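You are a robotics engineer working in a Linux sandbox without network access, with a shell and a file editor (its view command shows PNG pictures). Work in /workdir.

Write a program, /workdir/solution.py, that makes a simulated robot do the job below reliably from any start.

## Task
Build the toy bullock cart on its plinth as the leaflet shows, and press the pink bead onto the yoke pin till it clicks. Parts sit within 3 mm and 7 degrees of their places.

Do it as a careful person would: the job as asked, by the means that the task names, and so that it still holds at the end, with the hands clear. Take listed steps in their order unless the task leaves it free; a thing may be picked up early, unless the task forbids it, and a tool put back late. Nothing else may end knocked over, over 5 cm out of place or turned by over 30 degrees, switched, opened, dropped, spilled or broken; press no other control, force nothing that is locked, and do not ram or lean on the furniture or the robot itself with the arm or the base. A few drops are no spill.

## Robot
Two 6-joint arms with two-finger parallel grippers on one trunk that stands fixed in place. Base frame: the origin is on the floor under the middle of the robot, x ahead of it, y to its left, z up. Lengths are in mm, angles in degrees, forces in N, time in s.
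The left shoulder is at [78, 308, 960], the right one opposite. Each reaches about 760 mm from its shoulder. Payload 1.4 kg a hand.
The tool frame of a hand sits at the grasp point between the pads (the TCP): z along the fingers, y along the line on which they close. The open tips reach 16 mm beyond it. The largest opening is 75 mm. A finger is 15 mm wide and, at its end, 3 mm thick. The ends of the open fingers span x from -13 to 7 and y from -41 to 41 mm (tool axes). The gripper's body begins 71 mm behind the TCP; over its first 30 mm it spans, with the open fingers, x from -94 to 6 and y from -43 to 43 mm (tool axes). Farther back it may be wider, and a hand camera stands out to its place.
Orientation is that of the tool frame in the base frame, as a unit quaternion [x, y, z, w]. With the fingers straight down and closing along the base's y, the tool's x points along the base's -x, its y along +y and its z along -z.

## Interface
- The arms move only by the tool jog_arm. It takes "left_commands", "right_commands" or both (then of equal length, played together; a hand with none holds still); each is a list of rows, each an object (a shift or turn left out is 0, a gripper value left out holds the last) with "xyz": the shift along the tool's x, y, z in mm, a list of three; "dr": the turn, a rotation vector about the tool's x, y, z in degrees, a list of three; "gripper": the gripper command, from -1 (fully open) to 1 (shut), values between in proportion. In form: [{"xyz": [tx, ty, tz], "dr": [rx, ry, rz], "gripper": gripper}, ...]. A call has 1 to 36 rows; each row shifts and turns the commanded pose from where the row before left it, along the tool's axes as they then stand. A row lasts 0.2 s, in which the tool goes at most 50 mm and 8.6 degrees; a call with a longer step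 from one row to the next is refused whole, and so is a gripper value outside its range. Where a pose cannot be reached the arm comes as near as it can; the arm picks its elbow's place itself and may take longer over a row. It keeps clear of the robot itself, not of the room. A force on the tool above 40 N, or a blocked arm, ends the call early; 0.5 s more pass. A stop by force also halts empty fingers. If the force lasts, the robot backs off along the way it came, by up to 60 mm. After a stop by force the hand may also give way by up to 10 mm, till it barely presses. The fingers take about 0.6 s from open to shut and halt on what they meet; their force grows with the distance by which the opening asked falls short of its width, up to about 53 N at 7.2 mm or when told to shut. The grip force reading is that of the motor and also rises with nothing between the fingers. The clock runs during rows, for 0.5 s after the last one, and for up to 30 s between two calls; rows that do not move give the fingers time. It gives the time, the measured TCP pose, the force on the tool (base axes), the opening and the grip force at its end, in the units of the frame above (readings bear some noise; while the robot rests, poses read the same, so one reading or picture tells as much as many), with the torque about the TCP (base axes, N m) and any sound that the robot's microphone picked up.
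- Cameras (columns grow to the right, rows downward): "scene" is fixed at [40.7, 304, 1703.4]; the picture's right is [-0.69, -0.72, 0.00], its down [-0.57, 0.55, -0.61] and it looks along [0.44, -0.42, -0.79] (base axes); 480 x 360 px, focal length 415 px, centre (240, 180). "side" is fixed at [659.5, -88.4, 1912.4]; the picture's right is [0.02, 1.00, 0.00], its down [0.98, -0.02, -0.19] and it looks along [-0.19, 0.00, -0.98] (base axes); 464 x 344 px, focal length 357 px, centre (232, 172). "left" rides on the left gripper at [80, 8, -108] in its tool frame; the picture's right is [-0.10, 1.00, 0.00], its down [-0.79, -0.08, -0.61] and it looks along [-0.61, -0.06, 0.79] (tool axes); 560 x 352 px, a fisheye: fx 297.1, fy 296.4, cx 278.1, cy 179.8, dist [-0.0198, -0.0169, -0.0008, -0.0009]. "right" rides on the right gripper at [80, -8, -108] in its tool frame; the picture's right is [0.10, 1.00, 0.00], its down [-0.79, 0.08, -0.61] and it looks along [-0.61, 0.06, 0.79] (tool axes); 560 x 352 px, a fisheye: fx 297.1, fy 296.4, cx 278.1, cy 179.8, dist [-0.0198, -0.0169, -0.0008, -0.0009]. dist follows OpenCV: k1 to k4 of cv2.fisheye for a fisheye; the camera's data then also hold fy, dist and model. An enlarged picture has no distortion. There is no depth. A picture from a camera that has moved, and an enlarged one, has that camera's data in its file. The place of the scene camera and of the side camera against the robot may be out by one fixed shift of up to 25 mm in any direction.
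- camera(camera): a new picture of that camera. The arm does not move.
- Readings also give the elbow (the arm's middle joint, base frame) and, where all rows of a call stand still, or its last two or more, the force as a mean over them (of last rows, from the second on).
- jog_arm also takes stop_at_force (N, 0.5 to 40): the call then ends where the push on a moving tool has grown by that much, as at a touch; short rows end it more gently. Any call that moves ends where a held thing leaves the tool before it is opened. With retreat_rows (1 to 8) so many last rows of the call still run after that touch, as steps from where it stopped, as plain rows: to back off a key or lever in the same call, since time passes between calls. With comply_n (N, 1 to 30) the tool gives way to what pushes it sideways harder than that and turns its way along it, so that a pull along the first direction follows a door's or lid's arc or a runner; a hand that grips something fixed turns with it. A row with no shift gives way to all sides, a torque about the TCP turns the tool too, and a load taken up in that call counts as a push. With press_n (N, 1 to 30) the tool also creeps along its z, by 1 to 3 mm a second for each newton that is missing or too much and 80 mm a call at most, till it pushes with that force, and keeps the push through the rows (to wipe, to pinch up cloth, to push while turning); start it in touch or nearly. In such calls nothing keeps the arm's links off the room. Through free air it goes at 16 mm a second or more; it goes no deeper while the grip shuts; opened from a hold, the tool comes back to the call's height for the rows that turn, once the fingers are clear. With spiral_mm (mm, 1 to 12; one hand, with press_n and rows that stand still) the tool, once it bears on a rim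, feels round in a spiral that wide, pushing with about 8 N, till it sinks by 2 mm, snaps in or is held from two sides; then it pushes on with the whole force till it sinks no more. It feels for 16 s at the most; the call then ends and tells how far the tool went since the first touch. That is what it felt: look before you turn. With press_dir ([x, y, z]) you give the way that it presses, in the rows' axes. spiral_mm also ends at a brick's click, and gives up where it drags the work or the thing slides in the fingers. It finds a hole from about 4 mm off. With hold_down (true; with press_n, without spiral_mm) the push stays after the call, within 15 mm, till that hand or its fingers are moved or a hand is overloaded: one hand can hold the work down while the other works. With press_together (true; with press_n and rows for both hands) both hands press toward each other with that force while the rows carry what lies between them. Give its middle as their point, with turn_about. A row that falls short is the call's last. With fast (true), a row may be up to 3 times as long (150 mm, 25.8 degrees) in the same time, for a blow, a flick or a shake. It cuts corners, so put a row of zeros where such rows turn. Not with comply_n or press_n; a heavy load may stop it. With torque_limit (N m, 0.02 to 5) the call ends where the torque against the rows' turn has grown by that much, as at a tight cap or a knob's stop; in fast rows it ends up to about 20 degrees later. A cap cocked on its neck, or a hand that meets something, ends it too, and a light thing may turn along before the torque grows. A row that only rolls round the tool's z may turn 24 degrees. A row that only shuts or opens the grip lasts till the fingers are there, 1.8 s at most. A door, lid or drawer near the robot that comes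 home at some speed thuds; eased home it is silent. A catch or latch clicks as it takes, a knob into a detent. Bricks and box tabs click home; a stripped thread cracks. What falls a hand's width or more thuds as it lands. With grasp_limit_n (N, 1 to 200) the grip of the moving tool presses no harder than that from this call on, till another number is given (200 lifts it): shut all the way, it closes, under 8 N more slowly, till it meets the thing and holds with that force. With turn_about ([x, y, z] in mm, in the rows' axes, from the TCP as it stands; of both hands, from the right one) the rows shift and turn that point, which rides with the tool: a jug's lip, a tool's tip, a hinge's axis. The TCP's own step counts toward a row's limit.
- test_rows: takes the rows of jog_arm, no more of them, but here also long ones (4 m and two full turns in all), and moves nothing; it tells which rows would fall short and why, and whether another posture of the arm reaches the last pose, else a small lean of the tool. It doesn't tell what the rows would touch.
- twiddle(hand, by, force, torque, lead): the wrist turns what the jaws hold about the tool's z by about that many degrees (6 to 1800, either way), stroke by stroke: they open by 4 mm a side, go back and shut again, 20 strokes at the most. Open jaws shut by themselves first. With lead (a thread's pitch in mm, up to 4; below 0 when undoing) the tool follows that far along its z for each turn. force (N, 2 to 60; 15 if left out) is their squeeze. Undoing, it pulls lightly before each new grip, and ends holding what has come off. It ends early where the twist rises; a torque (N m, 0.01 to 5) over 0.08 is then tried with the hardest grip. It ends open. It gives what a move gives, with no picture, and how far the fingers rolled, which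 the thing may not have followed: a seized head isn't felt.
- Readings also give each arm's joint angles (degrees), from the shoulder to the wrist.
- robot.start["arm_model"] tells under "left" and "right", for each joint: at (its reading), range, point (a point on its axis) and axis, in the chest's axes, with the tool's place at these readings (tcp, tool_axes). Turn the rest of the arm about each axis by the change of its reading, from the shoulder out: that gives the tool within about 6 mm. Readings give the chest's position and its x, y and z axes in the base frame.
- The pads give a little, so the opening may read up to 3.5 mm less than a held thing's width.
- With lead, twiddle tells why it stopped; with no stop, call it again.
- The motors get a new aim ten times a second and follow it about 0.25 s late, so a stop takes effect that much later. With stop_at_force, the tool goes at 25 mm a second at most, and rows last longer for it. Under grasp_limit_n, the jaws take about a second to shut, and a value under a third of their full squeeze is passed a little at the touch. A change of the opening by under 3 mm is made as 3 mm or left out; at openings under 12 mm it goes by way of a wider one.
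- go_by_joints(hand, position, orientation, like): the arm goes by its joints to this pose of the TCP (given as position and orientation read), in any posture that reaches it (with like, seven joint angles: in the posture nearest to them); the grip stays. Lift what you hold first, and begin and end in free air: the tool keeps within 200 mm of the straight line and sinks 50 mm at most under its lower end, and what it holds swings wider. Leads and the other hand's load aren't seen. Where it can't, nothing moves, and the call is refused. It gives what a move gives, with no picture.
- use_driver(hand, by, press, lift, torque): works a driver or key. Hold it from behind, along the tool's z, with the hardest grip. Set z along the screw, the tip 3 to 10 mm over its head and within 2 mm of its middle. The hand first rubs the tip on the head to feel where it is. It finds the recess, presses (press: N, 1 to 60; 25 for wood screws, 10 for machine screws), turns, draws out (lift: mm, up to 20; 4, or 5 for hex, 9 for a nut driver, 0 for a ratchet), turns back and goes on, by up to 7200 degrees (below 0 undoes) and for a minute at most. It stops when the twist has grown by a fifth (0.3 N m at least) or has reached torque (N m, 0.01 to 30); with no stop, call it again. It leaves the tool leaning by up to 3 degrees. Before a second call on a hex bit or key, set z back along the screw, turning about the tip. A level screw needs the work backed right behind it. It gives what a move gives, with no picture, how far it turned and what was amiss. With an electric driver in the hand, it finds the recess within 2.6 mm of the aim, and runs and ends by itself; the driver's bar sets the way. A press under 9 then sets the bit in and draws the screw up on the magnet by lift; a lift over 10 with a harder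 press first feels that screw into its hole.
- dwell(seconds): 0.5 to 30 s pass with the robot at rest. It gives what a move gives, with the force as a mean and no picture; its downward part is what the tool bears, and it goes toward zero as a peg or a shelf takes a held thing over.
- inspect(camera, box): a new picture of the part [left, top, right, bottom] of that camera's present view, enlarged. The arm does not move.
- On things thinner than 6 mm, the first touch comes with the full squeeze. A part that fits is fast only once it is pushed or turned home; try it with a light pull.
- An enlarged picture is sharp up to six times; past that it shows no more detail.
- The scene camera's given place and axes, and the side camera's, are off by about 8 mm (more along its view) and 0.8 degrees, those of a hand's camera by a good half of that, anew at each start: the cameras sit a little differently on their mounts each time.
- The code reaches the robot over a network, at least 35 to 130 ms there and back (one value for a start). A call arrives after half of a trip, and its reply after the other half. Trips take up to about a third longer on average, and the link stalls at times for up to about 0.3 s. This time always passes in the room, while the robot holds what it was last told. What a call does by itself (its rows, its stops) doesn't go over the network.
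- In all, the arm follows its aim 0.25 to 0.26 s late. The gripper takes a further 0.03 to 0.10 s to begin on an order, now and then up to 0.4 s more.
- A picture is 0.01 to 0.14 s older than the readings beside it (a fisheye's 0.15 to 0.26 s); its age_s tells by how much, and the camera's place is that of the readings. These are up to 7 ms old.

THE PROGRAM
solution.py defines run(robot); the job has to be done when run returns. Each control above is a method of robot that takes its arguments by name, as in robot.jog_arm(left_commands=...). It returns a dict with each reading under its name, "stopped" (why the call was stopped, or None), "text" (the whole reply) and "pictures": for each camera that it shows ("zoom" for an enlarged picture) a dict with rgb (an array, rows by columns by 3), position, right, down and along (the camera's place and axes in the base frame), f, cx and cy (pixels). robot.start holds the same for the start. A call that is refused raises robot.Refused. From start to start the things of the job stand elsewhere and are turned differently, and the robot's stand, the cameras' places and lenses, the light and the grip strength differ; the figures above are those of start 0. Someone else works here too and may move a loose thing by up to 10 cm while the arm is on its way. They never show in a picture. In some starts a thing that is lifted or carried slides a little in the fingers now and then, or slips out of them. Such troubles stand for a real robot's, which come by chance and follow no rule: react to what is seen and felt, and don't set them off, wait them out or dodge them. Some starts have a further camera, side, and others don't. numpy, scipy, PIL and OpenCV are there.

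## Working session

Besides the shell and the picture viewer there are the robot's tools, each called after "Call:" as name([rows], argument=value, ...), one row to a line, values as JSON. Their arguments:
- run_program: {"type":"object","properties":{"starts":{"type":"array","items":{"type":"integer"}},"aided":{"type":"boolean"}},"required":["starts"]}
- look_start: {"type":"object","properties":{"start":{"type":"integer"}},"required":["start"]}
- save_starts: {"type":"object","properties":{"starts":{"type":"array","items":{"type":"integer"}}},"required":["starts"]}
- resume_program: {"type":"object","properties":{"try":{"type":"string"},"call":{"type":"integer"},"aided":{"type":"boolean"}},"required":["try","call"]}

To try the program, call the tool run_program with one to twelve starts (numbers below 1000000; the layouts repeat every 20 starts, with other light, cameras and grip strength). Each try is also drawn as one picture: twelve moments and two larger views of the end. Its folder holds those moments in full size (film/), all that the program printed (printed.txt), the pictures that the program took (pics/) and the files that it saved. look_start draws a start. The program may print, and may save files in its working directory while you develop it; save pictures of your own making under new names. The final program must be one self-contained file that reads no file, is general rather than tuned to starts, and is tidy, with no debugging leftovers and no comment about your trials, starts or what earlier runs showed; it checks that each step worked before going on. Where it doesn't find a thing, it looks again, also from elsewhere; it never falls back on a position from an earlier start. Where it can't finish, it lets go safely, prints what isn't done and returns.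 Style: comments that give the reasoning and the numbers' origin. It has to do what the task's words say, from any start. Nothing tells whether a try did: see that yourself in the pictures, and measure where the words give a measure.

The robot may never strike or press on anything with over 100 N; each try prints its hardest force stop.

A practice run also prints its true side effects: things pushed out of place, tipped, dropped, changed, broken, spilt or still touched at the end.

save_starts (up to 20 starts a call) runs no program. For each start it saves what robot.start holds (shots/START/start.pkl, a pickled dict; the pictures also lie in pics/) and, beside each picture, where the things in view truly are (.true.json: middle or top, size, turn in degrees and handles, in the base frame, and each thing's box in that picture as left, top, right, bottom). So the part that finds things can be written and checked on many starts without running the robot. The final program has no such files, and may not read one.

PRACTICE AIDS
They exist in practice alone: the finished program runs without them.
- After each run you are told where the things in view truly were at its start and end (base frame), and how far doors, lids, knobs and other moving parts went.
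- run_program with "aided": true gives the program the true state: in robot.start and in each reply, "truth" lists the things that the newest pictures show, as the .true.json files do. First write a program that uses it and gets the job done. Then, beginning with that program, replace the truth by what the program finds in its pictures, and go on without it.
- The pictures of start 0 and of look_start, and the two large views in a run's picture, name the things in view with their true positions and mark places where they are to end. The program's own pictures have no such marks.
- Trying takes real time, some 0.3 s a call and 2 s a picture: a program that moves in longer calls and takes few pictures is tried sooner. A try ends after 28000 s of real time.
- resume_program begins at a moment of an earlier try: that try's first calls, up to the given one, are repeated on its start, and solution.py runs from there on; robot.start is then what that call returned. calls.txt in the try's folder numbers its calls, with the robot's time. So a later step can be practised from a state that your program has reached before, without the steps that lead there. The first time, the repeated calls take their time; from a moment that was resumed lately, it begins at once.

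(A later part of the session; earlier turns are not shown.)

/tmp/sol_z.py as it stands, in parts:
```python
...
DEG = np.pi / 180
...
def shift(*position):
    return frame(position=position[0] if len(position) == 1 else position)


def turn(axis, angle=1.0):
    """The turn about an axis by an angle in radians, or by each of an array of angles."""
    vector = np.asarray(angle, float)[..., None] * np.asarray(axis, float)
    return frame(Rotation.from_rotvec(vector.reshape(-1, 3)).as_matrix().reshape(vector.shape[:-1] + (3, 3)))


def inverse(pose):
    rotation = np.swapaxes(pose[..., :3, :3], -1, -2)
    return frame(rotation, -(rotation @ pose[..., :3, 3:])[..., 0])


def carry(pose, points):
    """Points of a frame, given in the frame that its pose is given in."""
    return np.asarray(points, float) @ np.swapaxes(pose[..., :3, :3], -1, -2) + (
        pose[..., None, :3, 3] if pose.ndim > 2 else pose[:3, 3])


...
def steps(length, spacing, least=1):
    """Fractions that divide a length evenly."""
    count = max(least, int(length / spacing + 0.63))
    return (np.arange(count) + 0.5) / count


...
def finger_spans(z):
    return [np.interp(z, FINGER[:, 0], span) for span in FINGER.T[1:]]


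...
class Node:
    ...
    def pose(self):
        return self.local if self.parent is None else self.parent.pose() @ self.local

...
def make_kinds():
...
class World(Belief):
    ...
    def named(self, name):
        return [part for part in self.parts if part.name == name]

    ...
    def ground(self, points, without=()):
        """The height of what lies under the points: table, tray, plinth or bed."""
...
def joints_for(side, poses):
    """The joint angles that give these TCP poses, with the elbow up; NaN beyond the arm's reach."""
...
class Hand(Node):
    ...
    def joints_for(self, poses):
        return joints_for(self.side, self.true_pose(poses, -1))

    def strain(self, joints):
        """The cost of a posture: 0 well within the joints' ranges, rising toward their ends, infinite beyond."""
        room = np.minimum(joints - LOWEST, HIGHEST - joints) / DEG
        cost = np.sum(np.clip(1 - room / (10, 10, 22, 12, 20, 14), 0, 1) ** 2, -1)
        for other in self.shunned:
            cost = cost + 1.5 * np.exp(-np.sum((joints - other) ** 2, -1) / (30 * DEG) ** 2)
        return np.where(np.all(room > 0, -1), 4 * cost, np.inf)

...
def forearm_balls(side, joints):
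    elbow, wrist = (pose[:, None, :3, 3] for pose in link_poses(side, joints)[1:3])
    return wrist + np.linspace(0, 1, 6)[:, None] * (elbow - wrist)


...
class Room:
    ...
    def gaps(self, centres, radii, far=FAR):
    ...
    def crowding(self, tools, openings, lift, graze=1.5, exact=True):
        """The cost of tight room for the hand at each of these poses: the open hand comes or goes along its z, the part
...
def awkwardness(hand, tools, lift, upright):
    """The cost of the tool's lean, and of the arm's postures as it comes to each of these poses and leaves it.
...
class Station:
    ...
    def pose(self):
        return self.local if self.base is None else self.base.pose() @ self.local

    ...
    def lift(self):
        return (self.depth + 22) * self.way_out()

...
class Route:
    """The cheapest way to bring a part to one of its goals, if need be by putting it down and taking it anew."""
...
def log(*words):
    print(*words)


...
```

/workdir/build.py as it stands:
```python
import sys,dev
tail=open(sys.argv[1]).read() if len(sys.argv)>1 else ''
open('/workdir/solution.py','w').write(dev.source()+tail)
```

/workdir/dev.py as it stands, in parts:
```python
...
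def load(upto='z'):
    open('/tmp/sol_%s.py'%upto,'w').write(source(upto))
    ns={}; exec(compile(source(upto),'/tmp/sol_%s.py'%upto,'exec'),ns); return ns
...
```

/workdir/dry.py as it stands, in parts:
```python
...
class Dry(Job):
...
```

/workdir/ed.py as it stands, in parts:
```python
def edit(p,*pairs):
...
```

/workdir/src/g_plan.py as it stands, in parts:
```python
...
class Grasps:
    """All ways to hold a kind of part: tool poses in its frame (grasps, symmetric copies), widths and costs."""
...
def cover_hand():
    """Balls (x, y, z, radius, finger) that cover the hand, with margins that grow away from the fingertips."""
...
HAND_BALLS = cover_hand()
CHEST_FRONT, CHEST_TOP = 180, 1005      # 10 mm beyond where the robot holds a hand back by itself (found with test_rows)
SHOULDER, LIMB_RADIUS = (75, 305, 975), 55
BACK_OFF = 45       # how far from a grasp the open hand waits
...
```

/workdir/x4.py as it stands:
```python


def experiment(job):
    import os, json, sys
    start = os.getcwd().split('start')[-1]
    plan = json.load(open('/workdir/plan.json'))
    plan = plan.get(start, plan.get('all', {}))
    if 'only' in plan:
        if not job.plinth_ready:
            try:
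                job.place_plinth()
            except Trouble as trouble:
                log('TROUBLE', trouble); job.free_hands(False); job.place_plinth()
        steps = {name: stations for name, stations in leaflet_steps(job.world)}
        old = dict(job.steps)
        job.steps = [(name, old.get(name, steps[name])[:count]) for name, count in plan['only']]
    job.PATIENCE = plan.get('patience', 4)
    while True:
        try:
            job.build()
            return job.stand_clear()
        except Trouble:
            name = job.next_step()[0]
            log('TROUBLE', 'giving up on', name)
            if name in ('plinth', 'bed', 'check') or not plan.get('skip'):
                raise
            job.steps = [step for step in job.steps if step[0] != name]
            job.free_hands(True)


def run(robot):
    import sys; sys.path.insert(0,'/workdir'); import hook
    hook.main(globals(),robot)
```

```bash
cd /workdir && head -30 src/a_geometry.py; cat src/d_search.py | head -30; cat fake.py | head -70; python -c "import pyflakes" ; sleep 150; cat /tmp/dry_{12,16,19,15,18,17,8,9}.txt
```

```text
import collections
import itertools

import cv2
import numpy as np
from scipy.spatial import ConvexHull, cKDTree
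from scipy.spatial.distance import cdist
from scipy.spatial.transform import Rotation

X, Y, Z = np.eye(3)
DEG = np.pi / 180


class Trouble(Exception):
    """A step didn't go as planned; the message tells what was seen or felt."""


# ---------------------------------------------------------------- poses (4 x 4 matrices, mm)

def unit(v):
    v = np.asarray(v, float)
    return v / np.maximum(np.linalg.norm(v, axis=-1, keepdims=True), 1e-12)


def frame(rotation=np.eye(3), position=(0, 0, 0)):
    """A pose, or a stack of poses, from rotation matrices and positions."""
    rotation, position = np.asarray(rotation, float), np.asarray(position, float)
    pose = np.zeros(np.broadcast_shapes(rotation.shape[:-2], position.shape[:-1]) + (4, 4))
    pose[..., :3, :3], pose[..., :3, 3], pose[..., 3, 3] = rotation, position, 1
    return pose


# ---------------------------------------------------------------- finding a thing whose place is unknown

class Odds:
    """For each pixel and paint: the log odds that it shows this paint and not what is known to be there."""

    CELL = 4        # the known things are drawn with one ray for so many pixels each way

    def __init__(self, picture, known):
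        self.picture, self.eye = picture, picture.camera.pose()[:3, 3]
        colours = opponent(picture.rgb)
        # Each paint may be seen in plain light, in shadow or in glare.
        self.chances = np.dstack([self.chance(colours, paint, 0, 1) + 0.4 * self.chance(colours, paint, -0.6, 0.9)
                                  + 0.1 * self.chance(colours, paint, 0.45, 0.55) for paint in range(len(PAINTS))])
        count = -(-picture.size // self.CELL)
        cells = np.stack(np.meshgrid(*[np.arange(n) for n in count]), -1).reshape(-1, 2)
        self.rays = picture.rays((cells + 0.5) * self.CELL - 0.5).reshape(*count[::-1], 3)
        self.depth, self.paint = np.full(count[::-1], 1e5), np.zeros(count[::-1], int)
        self.add(known)

    @staticmethod
    def chance(colours, paint, lighter, strength):
        usual, (light, hue) = PAINT_COLOUR[paint], 0.8 * PAINT_TABLE[paint, 3:]
        # Glare and shade change how strong a hue is far more than which hue it is.
        way, across = (unit(usual[1:]), 0.04 + 0.2 * hue) if np.linalg.norm(usual[1:]) > 0.1 else (X[:2], hue)
        axes = np.array([[1 / light, 0, 0], [0, *way / hue], [0, -way[1] / across, way[0] / across]], np.float32)
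        miss = (colours - np.float32([usual[0] + lighter, *strength * usual[1:]])) @ axes.T
        return 1 / np.float32(light * hue * across) / (1 + dot(miss, miss) / 7) ** 5

"""offline stand-in: exact kinematics + constant error, ray-cast pictures, parts stick to the fingers"""
import sys,time; sys.path.insert(0,'/workdir')
import dev,numpy as np,cv2,pickle
NS=dev.load(); globals().update(NS)
class Fake:
    class Refused(Exception): pass
    def __init__(s,start,render=True):
        s.start=dev.pk('/workdir/shots/%d/start'%start); s.W=W=World(); L=dev.pk('/workdir/layouts')[start]; s.t=0; s.render=render; s.n=0
        lo=L['tb'][1]; W.table.shape=Shape([box('table',(lo[0],lo[0]+900),(lo[1],lo[1]+1185),(-1,0))],50,100)
        for k,t in enumerate([W.table,W.leaflet,W.left_tray,W.right_tray,W.plinth]+W.parts):
            t.parent=None; t.local=L[k][1] if k in L else shift(680,-520,740); W.scenery.append(t)
        s.h={n:Hand(W,s,n) for n in('left','right')}; rng=np.random.default_rng(start)
        for h in s.h.values():
            h.errors=np.r_[h.LASTING*rng.normal(size=6)*.7*render,np.zeros(6)]; h.stand(h.joints,75); h.cmd=link_poses(h.side,h.joints)[-1]; h.q=h.joints.copy(); h.w=75
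        s.fixed={n:camera_pose(p) for n,p in s.start['pictures'].items()}
    def reply(s):
        r=dict(stopped=None,text='',t=s.t)
        for n,h in s.h.items():
            T=link_poses(h.side,h.q)[-1]; q=(h.q/DEG).round(1)
            r.update({n+'_position':T[:3,3],n+'_orientation':Rotation.from_matrix(T[:3,:3]).as_quat(),n+'_grip_width':h.w,n+'_ft_force':np.zeros(3),n+'_joint angles':[-h.side*q[0],q[1],0,q[2],q[3],90+h.side*q[4],-h.side*q[5]]})
        for n,h in s.h.items(): h.take_in(r)
        return r
    def jog_arm(s,**k):
        for n,h in s.h.items():
            h.n=TICK*np.random.normal(size=6)*s.render; hist=[]
            for row in k.get(n+'_commands',[]):
                assert np.linalg.norm(row.get('xyz',0))<=50 and np.linalg.norm(row.get('dr',0))<=8.6
                h.cmd=h.cmd@small_pose(np.r_[np.array(row.get('dr',[0,0,0]))*DEG,row.get('xyz',[0,0,0])]); q=joints_for(h.side,h.cmd); s.t+=.2
                if np.all(np.isfinite(q)): hist.append(q)
                if 'gripper' in row and len(hist): h.q=np.clip(h.q,q-BAND+h.n,q+BAND+h.n)
                if 'gripper' in row:
                    s.reply(); w=75*(1-row['gripper'])/2
                    if w>h.w and h.held: h.held.hand_over(None); h.held=None
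                    if w<h.w and not h.held:
                        for t in s.W.parts+[s.W.plinth]:
                            x,y,z=carry(inverse(h.pose())@t.pose(),t.shape.points).T; b,f,i,_=finger_spans(z); m=(z<16)&(z>-60)&(x>b)&(x<f)&(abs(y)<h.w/2+1)
                            if m.sum()>5 and (y-i)[m].max()-(y+i)[m].min()>w:
                                hi,lo=(y-i)[m].max(),(y+i)[m].min(); w=hi-lo; t.hand_over(h); t.local=shift(0,-(hi+lo)/2,0)@t.local; h.held=t; break
                    h.w=w; s.t+=.5
            if hist:
                H=np.array([getattr(h,'c0',hist[0])]+hist+hist[-1:]*2); h.c0=hist[-1]
                for a,b,c in zip(H,H[1:],H[2:]):
                    q=.2*a+.6*b+.2*c; h.q=h.q+np.where((b-a)*(c-b)<-1e-5,.7,1)*(np.clip(h.q,q-BAND+h.n,q+BAND+h.n)-h.q)
        s.t+=.6; return s.reply()
    def dwell(s,seconds): s.t+=seconds; return s.reply()
    def inspect(s,camera,box):
        p=s.start['pictures'][camera]; b=np.array(box,float).reshape(2,2)-[p['cx'],p['cy']]; s.t+=.1
        if camera in s.h:
            h=s.h[camera]; given=h.reading@h.camera.mount; true=h.pose()@h.camera.mount; size=np.array([560,560])
            c=np.array([(x,y) for x in b[:,0] for y in b[:,1]]); r=np.linalg.norm(c,axis=1,keepdims=True); c=c/r*np.tan(np.minimum(r/p['f'],1.1))
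        else: given=s.fixed[camera]; true=shift(8,-10,5)@given; size=np.array(p['rgb'].shape[1::-1]); c=b/p['f']
        f=(size/np.ptp(c,axis=0)).min(); cc=size/2-f*(c.min(0)+c.max(0))/2; im=np.zeros((size[1],size[0],3),np.uint8)
        if s.render:
            px=np.argwhere(np.ones(size[::-1]//2))[:,::-1]*2+1.; rays=unit(np.c_[(px-cc)/f,np.ones(len(px))])@true[:3,:3].T; D=np.full(len(px),1e5); C=np.full((len(px),3),120.)
            for t in s.W.scenery:
                v=t.middle()-true[:3,3]; d=np.linalg.norm(v); m=np.flatnonzero(rays@v>(np.sqrt(d*d-t.shape.reach**2) if d>t.shape.reach else -1e9))
                if len(m):
                    dist,_,pa,no=Stage([(t.shape,t.pose())],true[:3,3]).cast(rays[m]); k=dist<D[m]; D[m[k]]=dist[k]; C[m[k]]=PAINT_TABLE[pa[k],:3]*(.75+.35*abs(no[k]@unit([.3,.2,1])))[:,None]
            im=cv2.resize(cv2.GaussianBlur(np.clip(C,0,255).reshape(*size[::-1]//2,3),(0,0),.5),tuple(size),interpolation=cv2.INTER_CUBIC).clip(0,255).astype(np.uint8)
        return dict(pictures=dict(zoom=dict(rgb=im,f=f,cx=cc[0],cy=cc[1],position=given[:3,3],right=given[:3,0],down=given[:3,1],along=given[:3,2])))
if __name__=='__main__':
    import os,shutil; d='/workdir/runs/fake_start%s'%sys.argv[2]; shutil.rmtree(d,ignore_errors=True); os.makedirs(d); os.chdir(d)
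    src=dev.source()+open('/workdir/'+sys.argv[1]).read(); open('solution.py','w').write(src); ns={}; exec(compile(src,'solution.py','exec'),ns); ns['run'](Fake(int(sys.argv[2])))
== 12 moves 23 total 109 fails ['wheel'] 87 s
   plinth to [302.  15. 740.] [  0.   0. -90.] cost 105 stay 153 of 72 | plinth: L0(18)>(18 e115) | bullock: R1(14)>(17 e117) | bullock: R29(25)>via[474 -450 0.0](24 e87) R16(30)>via[454 -480 1.0](60 e81) R0(16)>(17 e105) | bed: L0(6)>(7 e119) | wheel: L0(3)>(2 e102) | wheel: FAIL there is no way to take the wheel to its | linchpin: L1(4)>(5 e87) | linchpin: L12(6)>(7 e113) | driver: R5(36)>(54 e101) | churn: s8 R24(43)>via[520 -89 -0.1](27 e75) L5(44)>(53 e110) | yellow: R1(6)>(5 e68) | yellow: R1(18)>(19 e81) | red: R0(6)>(4 e81) | red: R0(18)>(18 e62) | red: R0(18)>(16 e62) | red: R1(30)>(32 e108) | rail: R3(6)>(6 e64) | rail: R5(18)>(19 e73) | yoke: R5(6)>(5 e89) | bead: L19(10)>via[485 288 0.0](1 e84) L8(36)>(55 e101) PRESS lean 6 e99 max 34 N
== 16 moves 23 total 83 fails [] 64 s
   plinth to [385.   3. 740.] [  0.   0. -35.] cost 86 stay 186 of 85 | plinth: L0(6)>(7 e64) | bullock: R15(28)>via[453 -473 1.0](60 e129) R0(6)>(8 e67) | bullock: R8(27)>(45 e133) | bed: L0(6)>(7 e106) | wheel: L0(3)>(1 e93) | wheel: L0(15)>(0 e80) | linchpin: L1(5)>(5 e104) | linchpin: L3(6)>(5 e91) | driver: R7(37)>(55 e126) | churn: R15(15)>via[489 -334 -0.1](15 e67) R7(44)>(55 e130) | yellow: R1(6)>(8 e64) | yellow: R1(6)>(7 e93) | red: R0(6)>(6 e64) | red: R0(6)>(3 e86) | red: R0(6)>(4 e80) | red: R0(6)>(5 e60) | rail: R3(6)>(5 e85) | rail: R4(6)>(4 e67) | yoke: R5(6)>(5 e74) | bead: L18(2)>via[480 290 0.0](1 e89) L8(36)>(55 e84) PRESS lean 6 e66 max 28 N
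== 19 moves 28 total 136 fails [] 114 s
   plinth to [486. -15. 740.] [  0.   0. -34.] cost 241 stay 422 of 26 | bead*: s9 L13(3)>via[555 182 0.0](22 e65) | plinth: R6(30)>(29 e55) | bullock: R8(19)>via[490 -336 1.0](19 e83) R0(16)>(16 e75) | bullock: s9 R19(51)>via[499 -394 0.0](49 e59) R22(36)>via[533 -364 0.0](35 e112) R14(48)>via[477 -343 1.0](43 e99) R1(23)>(21 e53) | bed: L5(18)>(18 e68) | wheel: L0(6)>(7 e69) | wheel: L0(6)>(9 e70) | linchpin: L5(8)>(6 e67) | linchpin: L1(4)>(4 e64) | driver: R12(5)>via[454 -476 0.0](1 e87) R4(36)>(56 e66) | churn: R13(7)>via[489 -334 -0.1](9 e88) R4(44)>(53 e87) | yellow: R1(30)>(27 e90) | yellow: R2(30)>(29 e68) | red: R0(6)>(6 e71) | red: R0(18)>(17 e64) | red: R1(18)>(21 e68) | red: R2(42)>(40 e73) | rail: R4(6)>(7 e69) | rail: R10(13)>(12 e68) | yoke: R15(28)>(28 e81) | bead: L19(12)>via[480 310 0.0](11 e91) L8(36)>(52 e69) PRESS lean 30 e61 max 20 N
== 15 moves 23 total 138 fails [] 106 s
   plinth to [477.  66. 740.] [  0.   0. -50.] cost 159 stay 394 of 83 | linchpin*: L12(42)>via[473 472 0.0](46 e131) | plinth: L1(30)>(31 e76) | bullock: R0(16)>(16 e76) | bullock: R1(32)>(32 e71) | bed: L5(30)>(31 e104) | wheel: L0(3)>(1 e84) | wheel: L0(15)>(2 e77) | linchpin: L11(36)>(55 e81) | linchpin: L13(48)>(42 e86) | driver: R16(30)>via[474 -396 0.0](2 e92) R4(36)>(52 e97) | churn: R1(28)>(29 e53) | yellow: L1(30)>(31 e116) | yellow: R8(42)>(40 e57) | red: R1(30)>(32 e65) | red: R1(30)>(30 e64) | red: L2(42)>(41 e103) | red: R3(42)>(40 e58) | rail: R11(32)>(32 e57) | rail: R15(28)>(28 e55) | yoke: R15(21)>(21 e60) | bead: L19(1)>via[480 310 0.0](1 e90) L7(36)>(57 e68) PRESS lean 30 e65 max 19 N
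== 18 moves 23 total 123 fails [] 105 s
   plinth to [401.  58. 740.] [  0.   0. -89.] cost 177 stay 310 of 82 | plinth: L0(6)>(7 e97) | bullock: R0(6)>(9 e83) | bullock: R2(41)>(44 e97) | bed: L5(18)>(19 e122) | wheel: L0(3)>(5 e84) | wheel: L0(3)>(3 e106) | linchpin: L3(5)>(6 e76) | linchpin: L16(48)>(43 e100) | driver: R12(15)>via[490 -272 0.0](0 e86) R4(36)>(53 e109) | churn: R15(7)>via[489 -284 -0.1](8 e88) R7(44)>(53 e69) | yellow: L2(30)>(29 e125) | yellow: R7(30)>(31 e64) | red: R1(18)>(19 e70) | red: R2(30)>(31 e57) | red: R2(30)>(29 e73) | red: R3(42)>(40 e65) | rail: R5(30)>(30 e61) | rail: R15(28)>(27 e51) | yoke: R15(28)>(28 e78) | bead: L17(37)>via[479 312 1.0](43 e110) L2(6)>(20 e75) PRESS lean 6 e75 max 34 N
== 17 moves 25 total 108 fails [] 96 s
   plinth to [390.   4. 740.] [  0.   0. -36.] cost 96 stay 216 of 75 | plinth: L0(6)>(8 e84) | bullock: R0(5)>(9 e75) | bullock: R34(54)>via[489 -404 0.0](48 e120) R15(48)>via[467 -353 1.0](45 e99) R0(16)>(17 e82) | bed: L0(6)>(8 e106) | wheel: L0(3)>(4 e96) | wheel: L0(6)>(9 e72) | linchpin: L5(6)>(3 e102) | linchpin: L2(6)>(7 e91) | driver: R12(0)>via[474 -466 0.0](1 e80) R4(48)>(41 e98) | churn: R15(2)>via[489 -344 -0.1](3 e79) R7(44)>(53 e127) | yellow: R1(6)>(4 e90) | yellow: R1(18)>(19 e75) | red: R0(6)>(6 e85) | red: R0(6)>(5 e77) | red: R0(6)>(4 e69) | red: R1(18)>(19 e67) | rail: R3(6)>(3 e83) | rail: R4(6)>(5 e64) | yoke: R5(6)>(7 e75) | bead: L25(40)>via[480 290 0.0](37 e87) L8(36)>(53 e65) PRESS lean 6 e64 max 29 N
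== 8 moves 27 total 150 fails [] 113 s
   plinth to [354.  26. 740.] [  0.   0. -89.] cost 125 stay 299 of 96 | linchpin*: R10(54)>via[442 -487 0.0](39 e77) | plinth: L0(6)>(9 e99) | bullock: R0(6)>(5 e73) | bullock: R28(32)>via[471 -46 0.0](29 e91) s8 R13(50)>via[494 -340 1.0](50 e99) R0(6)>(7 e104) | bed: L2(6)>(6 e100) | wheel: L0(3)>(0 e89) | wheel: L0(3)>(3 e110) | linchpin: L25(12)>via[462 417 0.0](14 e90) L10(48)>(40 e80) | linchpin: R38(0)>via[490 -84 0.0](0 e51) L25(48)>(43 e147) | driver: R13(20)>via[454 -446 0.0](10 e92) R4(36)>(55 e83) | churn: R1(18)>(18 e58) | yellow: R1(6)>(3 e66) | yellow: R1(18)>(19 e63) | red: R0(6)>(6 e70) | red: R1(30)>(32 e83) | red: R1(30)>(34 e76) | red: R1(30)>(27 e91) | rail: R5(18)>(19 e67) | rail: R5(30)>(29 e71) | yoke: R6(6)>(7 e108) | bead: s9 L12(29)>via[425 332 0.0](17 e81) L8(36)>(54 e86) PRESS lean 6 e96 max 34 N
== 9 moves 24 total 79 fails [] 73 s
   plinth to [390.   1. 740.] [  0.   0. -20.] cost 81 stay 137 of 95 | bullock*: R3(15)>via[464 -363 0.0](15 e76) | plinth: L0(6)>(8 e83) | bullock: R21(36)>via[514 121 0.0](35 e46) L7(48)>(42 e59) | bullock: R0(7)>(5 e75) | bed: L0(6)>(7 e85) | wheel: L0(3)>(3 e98) | wheel: L0(15)>(1 e81) | linchpin: L1(4)>(9 e113) | linchpin: L1(6)>(6 e75) | driver: R0(5)>(6 e78) | churn: R17(17)>via[419 -314 -0.1](17 e92) R6(44)>(52 e132) | yellow: R1(6)>(6 e71) | yellow: R2(18)>(17 e104) | red: R0(6)>(6 e93) | red: R0(6)>(6 e77) | red: R0(6)>(6 e61) | red: R0(6)>(4 e90) | rail: R3(6)>(5 e82) | rail: R3(6)>(5 e96) | yoke: R5(6)>(5 e59) | bead: s8 R19(15)>via[480 -290 0.0](1 e90) R7(36)>(56 e111) PRESS lean 6 e63 max 24 N
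Traceback (most recent call last):
  File "<string>", line 1, in <module>
    import pyflakes
ModuleNotFoundError: No module named 'pyflakes'
```

```bash
cd /workdir && cat old_dry/*12* | cut -c1-420; cat > /tmp/b.py <<'EOF'
import sys; sys.path.insert(0,'/workdir')
from dry import *
job=Dry(12); W=job.world
W.plinth.local=shift(302,15,740)@turn(Z,-90*DEG); W.plinth_place=W.plinth.local
for name,sts in job.steps[:2]:
    for p,s in zip(W.named(name),sts): p.parent,p.local=s.base,s.local
wheel=W.named('wheel')[1]; sts=job.steps[2][1]
for st in sts:
    r=Route(W,job.hands,wheel,[st],14); tools=(st.pose()@r.grasps.tools).reshape(-1,4,4)
    print(st.pose()[:3,3],'exact',r.tables[0].min(1))
    for h in job.hands:
        a=awkwardness(h,tools,st.lift(),1); k=np.argsort(a)[:400]; op=np.full(len(k),13.)
        cr=r.room.crowding(tools[k],op,st.lift()); k2=k[np.argsort(a[k]+cr)[:3]]
        for j in k2:
            q=h.joints_for(tools[j]); b=np.hstack([forearm_balls(h.side,h.joints_for(tools[j:j+1]@shift(-back*Z))) for back in(0,45)])
            print(h.name,a[j].round(1),r.room.crowding(tools[j:j+1],op[:1],st.lift()),tools[j,:3,3],tools[j,:3,2],tools[j,:3,0],(q/DEG).round(),[round(r.room.gaps(b[:,i:i+1],np.array([55]))[0]) for i in range(9)])
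EOF
python /tmp/b.py
```

```text
== 12 moves 23 total 82 fails [] 63 s
   plinth to [302.  15. 740.] [  0.   0. -90.] cost 82 stay 123 of 72 | plinth: L0(6)>(6 e106) | bullock: R0(14)>(17 e117) | bullock: R26(25)>via[474 -450 0.0](24 e87) R13(15)>via[570 54 1.0](75 e71) L1(23)>(24 e118) | bed: L0(6)>(7 e119) | wheel: L0(3)>(4 e98) | wheel: L0(3)>(2 e115) | linchpin: L1(4)>(7 e85) | linchpin: L4(18)>(18 e115) | driver: R5(24)>(67 e103) | churn: R14(6)>via[520 -89 -0.1](15 e70) L5(44)>(55
[342.48  86.6  798.35] exact [0.05 0.26]
left 0.0 [0.] [342.48 105.1  843.89] [ 0. -0. -1.] [-0.  1. -0.] [-40.  28. 102.  51.  -0.  50.] [30, 30, 30, 30, 30, 30, 30, 30, 30]
left 0.0 [0.] [342.48  96.18 842.09] [ 0. -0. -1.] [-0.  1. -0.] [-41.  29. 100.  51.  -0.  49.] [30, 30, 30, 30, 30, 30, 30, 30, 30]
left 0.0 [0.] [342.48  68.1  841.89] [-0. -0. -1.] [-0.  1. -0.] [-44.  33.  94.  53.  -0.  46.] [30, 30, 30, 30, 30, 30, 30, 30, 30]
right 0.2 [0.] [342.48  64.55 841.33] [-0.    0.31 -0.95] [-0.   -0.95 -0.31] [ 51.  41.  79.  45.  11. -37.] [30, 30, 30, 30, 30, 30, 30, 30, 30]
right 0.2 [0.] [342.48  63.93 843.23] [-0.    0.31 -0.95] [-0.   -0.95 -0.31] [ 51.  41.  79.  45.  11. -37.] [30, 30, 30, 30, 30, 30, 30, 30, 30]
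right 0.2 [0.] [342.48  74.16 841.56] [-0.    0.36 -0.93] [-0.   -0.93 -0.36] [ 52.  41.  81.  42.  13. -37.] [30, 30, 30, 30, 30, 30, 30, 30, 30]
[261.52  86.6  798.35] exact [inf inf]
left 0.0 [inf] [261.52  60.44 838.01] [-0. -0. -1.] [ 0.  1. -0.] [-55.  24. 109.  47.  -0.  35.] [27, 30, 30, 30, 30, 30, 30, 30, 30]
left 0.0 [inf] [261.52  68.1  838.39] [-0. -0. -1.] [ 0.  1. -0.] [-54.  23. 111.  47.  -0.  36.] [27, 30, 30, 30, 30, 30, 30, 30, 30]
left 0.0 [inf] [261.52  49.6  801.35] [-0.  0. -1.] [-0.  1.  0.] [-56.  30. 109.  41.  -0.  34.] [27, 11, 30, 30, 30, 30, 27, 30, 30]
right 0.0 [inf] [261.52  49.6  809.85] [-0.  0. -1.] [ 0. -1. -0.] [ 63.  46.  80.  54.   0. -27.] [27, 9, 28, 30, 30, 30, 30, 30, 30]
right 0.0 [inf] [261.52  68.1  833.39] [-0. -0. -1.] [ 0. -1.  0.] [ 64.  48.  71.  61.  -0. -26.] [27, 27, 30, 30, 30, 30, 30, 30, 30]
right 0.0 [inf] [261.52  54.56 824.85] [-0.  0. -1.] [ 0. -1. -0.] [ 63.  45.  77.  58.   0. -27.] [27, 21, 30, 30, 30, 30, 30, 30, 30]
```

```bash
cd /workdir && python - <<'EOF'
from ed import edit
edit('g',
("""class Room:
    \"\"\"Tells how far""","""def body_gaps(centres, radii):
    \"\"\"How far each set of balls stays from the robot's chest and shoulders.\"\"\"
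    x, y, z = np.moveaxis(centres, -1, 0)
    shoulder = np.sqrt((x - SHOULDER[0]) ** 2 + (abs(y) - SHOULDER[1]) ** 2 + (z - SHOULDER[2]) ** 2) - LIMB_RADIUS
    return (np.minimum(np.maximum(x - CHEST_FRONT, z - CHEST_TOP), shoulder) - radii).min(-1)


class Room:
    \"\"\"Tells how far"""),
("        x, y, z = np.moveaxis(centres, -1, 0)\n        gaps = np.min([z - self","        for size in np.unique(classes)","""        heights = centres[..., 2] - self.world.ground(centres, (self.without, self.world.bed))
        gaps, classes = np.minimum((heights - radii).min(1, initial=far), body_gaps(centres, radii)), np.digitize(radii, (8, 25))
"""),
("""    ends = hand.strain(hand.joints_for(np.array([tools @ shift(-BACK_OFF * Z), shift(lifts[these]) @ tools])))
""","""    ends, large = np.array([tools @ shift(-BACK_OFF * Z), shift(lifts[these]) @ tools]), HAND_BALLS[HAND_BALLS[:, 3] > 15][::3]
    ends = hand.strain(hand.joints_for(ends)) + 8 * np.maximum(1 - body_gaps(carry(ends, large[:, :3]), large[:, 3]) / 18, 0) ** 2
"""))
edit('i',("""        log('   rooms', rooms""","""        rooms += np.minimum(body_gaps(centres, radii) - 10, 0)
        log('   rooms', rooms"""))
EOF
sed -n 72,90p src/g_plan.py; cat ed.py; cat > /tmp/c.py <<'EOF'
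import sys; sys.path.insert(0,'/workdir')
import dev,numpy as np
globals().update(dev.load()); np.set_printoptions(suppress=True,linewidth=200,precision=1,legacy='1.25')
print(HAND_BALLS[HAND_BALLS[:, 3] > 15][::3])
k=make_kinds()['bullock']; P=k.shape.points
for x in (19.9,-24):
  for h in (16,17,18,19,21):
    g=Grasps(k,[((x,7,h),X,4)]); out=[]
    for T,w,d in zip(g.tools[:,0],g.widths,g.depths):
        z=T[:3,2]; a=np.arctan2(-z[2],-z[1])/DEG
        if 20<a<65 and d in(8,11.5):
            px,py,pz=carry(inverse(T),P).T; b,f,i,o=finger_spans(pz); gap=abs(py)-w/2
            m=(gap>i+1.5)&(gap<o+8); dx=np.maximum(np.maximum(b-px,px-f),0)*np.where(px<b,.75,1); dz=np.maximum(pz-16,0); c=np.hypot(dx,dz)
            out.append('%d%s/%g:%.1f|%.1f'%(round(a),'+-'[T[2,0]<0],d,c[m&(P[:,2]>h)].min(),c[m&(P[:,2]<h)].min()))
    print(x,h,round(w,1),*out)
EOF
python /tmp/c.py
```

```text
    return (np.hstack([hand_balls(link_poses(side, joints)[-1], openings), forearm_balls(side, joints)]),
            np.r_[HAND_BALLS[:, 3], np.full(6, LIMB_RADIUS)])


def body_gaps(centres, radii):
    """How far each set of balls stays from the robot's chest and shoulders."""
    x, y, z = np.moveaxis(centres, -1, 0)
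    shoulder = np.sqrt((x - SHOULDER[0]) ** 2 + (abs(y) - SHOULDER[1]) ** 2 + (z - SHOULDER[2]) ** 2) - LIMB_RADIUS
    return (np.minimum(np.maximum(x - CHEST_FRONT, z - CHEST_TOP), shoulder) - radii).min(-1)


class Room:
    """Tells how far an arm stays from the things on the table, from the table and from the robot's chest."""

    FAR = 30

    def __init__(self, world, without=None):
        things = [thing for thing in world.scenery if isinstance(thing, Thing) and not thing.rides_on(without)]
        self.world, self.without = world, without
def edit(p,*pairs):
    p=p if '/' in p or p.endswith('.py') else [f for f in __import__('glob').glob('/workdir/src/%s*.py'%p)][0]
    s=open(p).read()
    for pair in pairs:
        if len(pair)==3:
            a,z,b=pair; assert s.count(a)==1,(p,a,s.count(a)); i=s.index(a); j=s.index(z,i+1) if z else len(s); s=s[:i]+b+s[j:]
        else:
            a,b=pair; assert s.count(a)==1,(p,a,s.count(a)); s=s.replace(a,b)
    open(p,'w').write(s)
[[ -58.    11.2  -56.1   15.3    1. ]
 [  -2.7   11.2  -56.1   15.3    1. ]
 [ -21.2  -11.2  -56.1   15.3   -1. ]
 [ -84.   -13.   -83.    19.     0. ]
 [ -57.   -39.   -83.    19.     0. ]
 [ -57.    39.   -83.    19.     0. ]
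 [ -30.    13.   -83.    19.     0. ]
 [  -3.   -13.   -83.    19.     0. ]
 [ -44.     0.  -110.    38.     0. ]
 [  10.     0.  -119.    17.     0. ]
 [  72.    -6.  -114.    21.     0. ]
 [  84.     6.  -114.    21.     0. ]]Traceback (most recent call last):
  File "/tmp/c.py", line 14, in <module>
    out.append('%d%s/%g:%.1f|%.1f'%(round(a),'+-'[T[2,0]<0],d,c[m&(P[:,2]>h)].min(),c[m&(P[:,2]<h)].min()))
                                             ~~~~^^^^^^^^^^
TypeError: string indices must be integers, not 'numpy.bool'
```

```bash
cd /workdir && python - <<'EOF'
from ed import edit
edit('g',
("HAND_BALLS = cover_hand()\n","HAND_BALLS = cover_hand()\nOUTERMOST = np.array([(x, y, -83, 19) for x in (-84, -3) for y in (-39, 39)] + [(-44, 0, -166, 54), (84, 0, -114, 25)])\n"),
("    ends, large = np.array([tools @ shift(-BACK_OFF * Z), shift(lifts[these]) @ tools]), HAND_BALLS[HAND_BALLS[:, 3] > 15][::3]\n","    ends = np.array([tools @ shift(-BACK_OFF * Z), shift(lifts[these]) @ tools])\n"),
("carry(ends, large[:, :3]), large[:, 3])","carry(ends, OUTERMOST[:, :3]), OUTERMOST[:, 3])"))
EOF
sed -i "s/'+-'\[T\[2,0\]<0\]/'+-'[int(T[2,0]<0)]/; /^print(HAND/d" /tmp/c.py; python /tmp/c.py; sed -n 92,104p src/g_plan.py
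```

```text
19.9 16 6.3 48+/11.5:4.8|2.5 36+/11.5:8.4|1.3
19.9 17 6.3 48+/11.5:4.2|4.1 36+/11.5:7.6|2.3
19.9 18 6.1 36+/11.5:6.8|3.3 24+/11.5:8.9|1.5
19.9 19 6.1 36+/8:5.9|1.9 36+/11.5:6.0|4.3
19.9 21 6.8 48+/8:1.5|5.2 36+/8:4.3|3.9 36+/11.5:4.5|6.9 24+/8:6.0|2.1 24+/11.5:6.2|4.4
-24 16 6.3 48+/11.5:4.4|2.5 36+/11.5:7.7|1.3
-24 17 6.3 48+/11.5:3.8|4.1 36+/11.5:7.2|2.3
-24 18 6.1 36+/11.5:6.4|3.3 24+/11.5:8.4|1.5
-24 19 6.1 36+/8:5.2|1.9 36+/11.5:5.6|4.3
-24 21 6.8 36+/8:2.0|3.9 36+/11.5:4.0|6.9 24+/8:3.4|2.1 24+/11.5:5.7|4.4
        self.points = np.vstack([np.zeros((1, 3))] + [carry(thing.pose(), thing.shape.points) for thing in things])
        # The larger a ball, the thinner the cloud of points that will do for it.
        self.trees = [cKDTree(self.points[np.unique(self.points // size @ (1, 1e4, 1e8), return_index=True)[1]], balanced_tree=False)
                      for size in (1, 3, 8)]

    def gaps(self, centres, radii, far=FAR):
        heights = centres[..., 2] - self.world.ground(centres, (self.without, self.world.bed))
        gaps, classes = np.minimum((heights - radii).min(1, initial=far), body_gaps(centres, radii)), np.digitize(radii, (8, 25))
        for size in np.unique(classes)[::-1]:
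            these, clear = classes == size, gaps > -5
            distances = self.trees[size].query(centres[clear][:, these], distance_upper_bound=radii[these].max() + far)[0]
            gaps[clear] = np.minimum(gaps[clear], (distances - radii[these]).min(1))
        return gaps
```

```bash
cd /workdir && python - <<'EOF'
from ed import edit
edit('e',("[((x, y, 21), X if y else Y, 4) for x in (19.9, -24) for y in (-7, 0, 7)]","[((x, y, 17), X if y else Y, 4) for x in (19.9, -24) for y in (-7, 0, 7)]"))
EOF
export OMP_NUM_THREADS=1 OPENBLAS_NUM_THREADS=1; python build.py x4.py; (timeout 330 python fake.py x4.py 4 > /tmp/fake.txt 2>&1 &) ; for s in 12 8 4; do python dry.py $s | cut -c1-700; done; sleep 5; cat /tmp/fake.txt; grep -E "TROUBLE|pick|put|Error|CHECK" runs/fake_start4/log.txt | cut -c1-170
```

```text
== 12 moves 25 total 84 fails [] 88 s
   plinth to [387.   0. 740.] [  0.   0. -35.] cost 134 stay 175 of 72 | plinth: L0(6)>(6 e63) | bullock: R1(28)>(30 e107) | bullock: s9 R12(26)>via[437 -336 0.0](25 e131) R23(12)>via[523 -364 0.0](15 e93) R14(48)>via[467 -343 1.0](41 e101) R0(6)>(7 e84) | bed: L0(6)>(5 e103) | wheel: L0(3)>(4 e98) | wheel: L1(6)>(7 e71) | linchpin: L1(4)>(6 e103) | linchpin: L2(7)>(7 e97) | driver: R5(36)>(55 e126) | churn: s8 R27(43)>via[419 -334 -0.1](29 e84) R7(44)>(55 e130) | yellow: R1(6)>(8 e63) | yellow: R2(6)>(6 e88) | red: R0(6)>(4 e79) | red: R0(6)>(4 e62) | red: R0(6)>(6 e86) | red: R0(6)>(7 e62) | rail: R3(6)>(7 e84) | rail: R4(6)>(5 e67) | yoke: R5(6)>(7 e77) | bead: L19(10)>via[485 288 0.0](0 
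== 8 moves 26 total 100 fails [] 100 s
   plinth to [442.  -4. 740.] [  0.   0. -20.] cost 128 stay 299 of 96 | plinth: L0(6)>(3 e55) | bullock: R0(16)>(15 e71) | bullock: R28(37)>via[523 -354 0.0](37 e75) R16(48)>via[467 -333 1.0](41 e116) R1(23)>(23 e66) | bed: L2(6)>(5 e71) | wheel: L0(3)>(3 e82) | wheel: L0(6)>(18 e93) | linchpin: L23(12)>via[462 417 0.0](12 e91) L8(36)>(52 e95) | linchpin: L2(7)>(4 e63) | driver: R13(20)>via[524 -446 0.0](12 e63) R4(48)>(43 e83) | churn: R0(6)>(4 e65) | yellow: R1(18)>(19 e68) | yellow: R1(30)>(30 e108) | red: R0(6)>(3 e77) | red: R0(6)>(7 e68) | red: R0(6)>(6 e84) | red: R1(18)>(20 e73) | rail: R4(6)>(2 e70) | rail: R4(6)>(3 e88) | yoke: R7(18)>(19 e60) | bead: s9 L12(29)>via[462 385 0.0](7
== 4 moves 27 total 173 fails [] 122 s
   plinth to [435. -37. 740.] [  0.   0. -75.] cost 159 stay 368 of 70 | linchpin*: L5(0)>via[488 463 0.0](1 e79) | plinth: L2(42)>(40 e98) | bullock: R24(25)>via[570 -366 0.0](22 e83) R14(48)>via[553 -407 1.0](42 e76) R0(18)>(15 e68) | bullock: R28(37)>via[570 -366 0.0](35 e80) R14(48)>via[553 -407 1.0](40 e77) R0(18)>(19 e97) | bed: L5(18)>(16 e93) | wheel: L0(3)>(4 e80) | wheel: L0(6)>(22 e83) | linchpin: L10(36)>(55 e70) | linchpin: L32(0)>via[480 304 0.0](3 e90) L21(36)>(53 e135) | driver: R24(39)>via[416 -554 0.0](34 e78) R5(36)>(53 e90) | churn: R0(17)>(18 e64) | yellow: R1(6)>(7 e71) | yellow: R1(18)>(16 e55) | red: R0(18)>(17 e67) | red: R0(18)>(19 e72) | red: R1(18)>(20 e90) | red:
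[0 0/0] CHECKPOINT 0 0
[22 38/46] pick plinth left cost 1.7 direct w 15.8 at [584.  -7. 803.] z [ 0.63 -0.22 -0.74] grasp [-21.  -2.  63.] q [-32.  59.  64.  16.   7.  -6.]
[29 49/47] put plinth at [472. -20. 740.] up [0. 0. 1.] z [ 0.56  0.38 -0.74]
[35 58/49] CHECKPOINT 35 0
[35 58/53] pick bullock right cost 27.2 via w 28.3 at [ 454. -539.  765.] z [ 0.4  -0.13 -0.91] grasp [-8. 12. 48.] q [-34.  46.  94.  17.  10. -14.]
[43 72/54] put bullock at [ 549. -346.  769.] up [-0.5  -0.87  0.  ] z [ 0.36 -0.21 -0.91]
[49 80/59] pick bullock right cost 17.3 via w 6.3 at [ 516. -356.  784.] z [ 0.37  0.64 -0.67] grasp [-24.  15.  26.] q [-20.  50.  87.  37.  49. -81.]
[55 91/61] put bullock at [ 407. -147.  740.] up [0. 0. 1.] z [ 0.33 -0.58 -0.74]
[62 107/64] pick bullock right cost 0.1 direct w 28.2 at [ 397. -153.  790.] z [ 0.09  0.06 -0.99] grasp [-12.   0.  51.] q [ 23.  36. 103.  34.   2. -11.]
[86 138/73] CHECKPOINT 86 1
[86 138/75] pick bullock right cost 30.7 via w 6.7 at [ 611. -494.  763.] z [ 0.59 -0.1  -0.8 ] grasp [-7. 12.  3.] q [-22.  63.  66.  15.  11. -16.]
[94 150/76] put bullock at [429. -96. 753.] up [-0.5  -0.87  0.  ] z [ 0.52 -0.3  -0.8 ]
[101 166/81] pick bullock right cost 18.0 via w 6.3 at [ 431. -127.  767.] z [ 0.37  0.65 -0.67] grasp [20. 15. 26.] q [ 13.  35. 129. -20.  36. -39.]
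[108 178/83] put bullock at [ 473. -427.  756.] up [0. 0. 1.] z [ 0.33  0.57 -0.75]
[114 191/85] pick bullock right cost 5.3 direct w 27.5 at [ 494. -436.  811.] z [-0.03 -0.27 -0.96] grasp [-23.  -2.  55.] q [-14.  57.  60.  59. -14.  11.]
[139 225/94] TROUBLE the bullock does not sit right
[141 228/95] CHECKPOINT 141 1
[143 230/98] pick bullock right cost 0.5 direct w 28.2 at [535. -24. 796.] z [ 0.38 -0.02 -0.92] grasp [-13.  -1.  50.] q [28. 56. 68. 35. -9. 65.]
[157 258/103] TROUBLE the bullock does not sit right
[159 260/104] CHECKPOINT 159 1
[161 262/107] pick bullock left cost 1.1 direct w 28.2 at [534. -23. 796.] z [ 0.51 -0.15 -0.84] grasp [-14.  -1.  50.] q [-38.  60.  61.  29.  10.  13.]
[174 286/111] TROUBLE the bullock does not sit right
[177 295/112] CHECKPOINT 177 1
[179 297/115] pick bullock right cost 1.4 direct w 27.3 at [547. -35. 799.] z [ 0.51 -0.16 -0.84] grasp [ 4. -2. 54.] q [ 30.  53.  74.  27. -20.  65.]
[191 317/120] TROUBLE the bullock does not sit right
[191 317/120] TROUBLE giving up on bullock
[191 317/120] CHECKPOINT 191 1
[191 317/120] pick bed left cost 4.8 direct w 9.7 at [556. 332. 780.] z [ 0.49  0.02 -0.87] grasp [ -0. -52.   2.] q [ 4. 45. 92. 14. -2.  8.]
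[215 357/128] TROUBLE the bed does not sit right
[220 369/131] CHECKPOINT 220 1
[222 372/134] pick bed right cost 0.0 direct w 60.0 at [402.  37. 809.] z [ 0.07 -0.06 -1.  ] grasp [-20.   0.   7.] q [40. 54. 66. 57. -4. 76.]
[235 398/138] TROUBLE the bed does not sit right
[237 401/140] CHECKPOINT 237 1
[239 403/142] pick bed left cost 0.0 direct w 60.0 at [403.  39. 809.] z [ 0.07 -0.06 -1.  ] grasp [-20.   0.   7.] q [-38.  49.  75.  52.   1.   6.]
[265 434/152] TROUBLE the bed does not sit right
[269 440/156] CHECKPOINT 269 1
[272 448/158] pick bed right cost 0.0 direct w 60.0 at [434.  11. 810.] z [ 0.06 -0.06 -1.  ] grasp [20. -0.  7.] q [ 46.  52.  71.  55.  -4. -98.]
[285 470/163] CHECKPOINT 285 2
[285 470/166] pick wheel left cost 0.1 direct w 7.9 at [491. 338. 831.] z [ 0.02 -0.1  -1.  ] grasp [-45.   1.   0.] q [ 12.  45.  78.  58.  -4. -74.]
[316 514/178] TROUBLE the wheel does not sit right
[323 527/183] CHECKPOINT 323 2
[325 533/188] pick wheel left cost 0.7 direct w 7.9 at [454.  43. 838.] z [ 0.17 -0.07 -0.98] grasp [-34.  27.  -0.] q [-35.  51.  64.  56.   2.  10.]
[339 557/193] TROUBLE the wheel does not sit right
[342 565/194] CHECKPOINT 342 2
[344 569/199] pick wheel left cost 1.5 direct w 7.9 at [426.  65. 839.] z [ 0.09 -0.01 -1.  ] grasp [-44.  -8.   0.] q [-35.  48.  69.  59.   3.   9.]
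[356 587/204] TROUBLE the wheel does not sit right
[361 598/207] CHECKPOINT 361 2
[364 610/212] pick wheel left cost 2.0 direct w 7.9 at [441.  53. 838.] z [ 0.13 -0.04 -0.99] grasp [-39.  10.   0.] q [-35.  50.  65.  58.   3.  10.]
[376 628/216] TROUBLE the wheel does not sit right
[376 628/216] TROUBLE giving up on wheel
[376 628/216] CHECKPOINT 376 2
[376 628/219] pick linchpin left cost 11.8 direct w 11.8 at [376. 127. 760.] z [-0.08 -0.4  -0.91] grasp [12. -0. 14.] q [-12.  41. 113.  29. -23. -86.]
[399 662/229] TROUBLE the bed seems to have left its place
[402 672/232] CHECKPOINT 402 3
[402 672/234] pick linchpin left cost 20.7 via w 11.8 at [413. 431. 760.] z [-0.01  0.   -1.  ] grasp [14. -0.  9.] q [16. 46. 93. 41.  2. 30.]
[409 685/235] put linchpin at [442. 467. 746.] up [-0.5   0.87  0.  ] z [ 0.01 -0.   -1.  ]
[415 693/240] pick linchpin left cost 9.8 direct w 11.8 at [432. 483. 757.] z [ 0.29 -0.51 -0.81] grasp [11. -0. 17.] q [ 44.  60.  81.  50. -33. -69.]
[438 731/249] CHECKPOINT 438 4
[438 731/264] pick driver right cost 26.3 via w 23.7 at [ 694. -285.  762.] z [ 0.62  0.11 -0.77] grasp [11.  3.  1.] q [-3. 76. 41. 24. 12. 12.]
[445 744/265] put driver at [ 434. -496.  752.] up [-0.5  -0.87  0.  ] z [-0.3  -0.51 -0.81]
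[451 755/268] pick driver right cost 7.6 direct w 21.7 at [ 417. -522.  761.] z [ 0.2   0.35 -0.91] grasp [10.  3. 36.] q [-47.  61.  75.  54.  24.  67.]
[477 797/278] TROUBLE the driver does not sit right
[484 812/284] CHECKPOINT 484 4
[486 814/289] pick driver right cost 0.1 direct w 21.7 at [435.  12. 842.] z [ 0.06 -0.07 -1.  ] grasp [-0. -0. 34.] q [ 46.  51.  66.  62.  -5. -99.]
[499 842/294] TROUBLE the driver does not sit right
[506 859/298] CHECKPOINT 506 4
[508 862/303] pick driver left cost 0.3 direct w 21.7 at [435.  11. 842.] z [ 0.26  0.1  -0.96] grasp [ 1. -0. 34.] q [-39.  48.  68.  56.  15. -54.]
[519 880/309] TROUBLE the driver does not sit right
[523 886/313] CHECKPOINT 523 4
```

```bash
cd /workdir && awk -F'[][ ]' '$2>=132 && $2<=141' runs/fake_start4/log.txt | cut -c1-220; python build.py x4.py; cat plan.json; cp -r src src_033
```

```text
[132 219/91]     look left j0 bullo 0.87 plint 0.87
[132 219/91]    miss [[0.23, 0.9, 9.77], [0.23, 0.9, 9.51]] was [[0.1, 0.9, 9.6], [0.1, 0.9, 9.3]] [-0.3 -0.2  0. ] sd [0.25 0.22 0.35]
[132 219/91]       trim [[-0.8, -0.5, -3.8], [-0.8, -0.5, -3.5]] [ 0. -0.  0.  0.  0.  0.] True
[133 221/91]    stabbed [[-0.13, -0.05, -3.8], [-0.13, -0.05, -3.67]] lag [-0.   1.  -0.8 -0.8  0.  -0. ]
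[134 221/92]     look right j0 bullo 0.86 plint 0.86
[134 221/92]    miss [[-0.11, -0.26, -3.21], [-0.11, -0.14, -3.21]] was [[-0.1, -0.1, -3.8], [-0.1, -0.0, -3.7]] [-1.3  0.  -0.1] sd [0.36 0.34 0.58]
[135 221/93]     look left j0 bullo 0.87 plint 0.87
[135 221/93]    miss [[-0.24, -0.08, -3.63], [-0.24, -0.01, -3.6]] was [[-0.1, -0.3, -3.2], [-0.1, -0.1, -3.2]] [-1.1  0.  -0.1] sd [0.3  0.28 0.37]
[138 225/93]     look right j0 bullo 0.87 plint 0.91
[138 225/93]    miss [[0.4, -0.5, -1.37], [0.4, -0.43, -1.46]] was [[-0.0, -0.0, -0.0], [0.0, 0.0, 0.0]] [-1.1 -0.1 -0.1] sd [0.38 0.35 0.77]
[139 225/94]     look left j0 bullo 0.88 plint 0.87
[139 225/94]    miss [[-0.27, -0.09, -3.11], [-0.27, -0.05, -3.1]] was [[0.4, -0.5, -1.4], [0.4, -0.4, -1.5]] [-1.  0. -0.] sd [0.24 0.25 0.37]
[139 225/94] TROUBLE the bullock does not sit right
[141 228/95]     look right j0 bullo 0.87 plint 0.86
[141 228/95] CHECKPOINT 141 1
{"limit":6000,"all":{"patience":4,"skip":1}}
```

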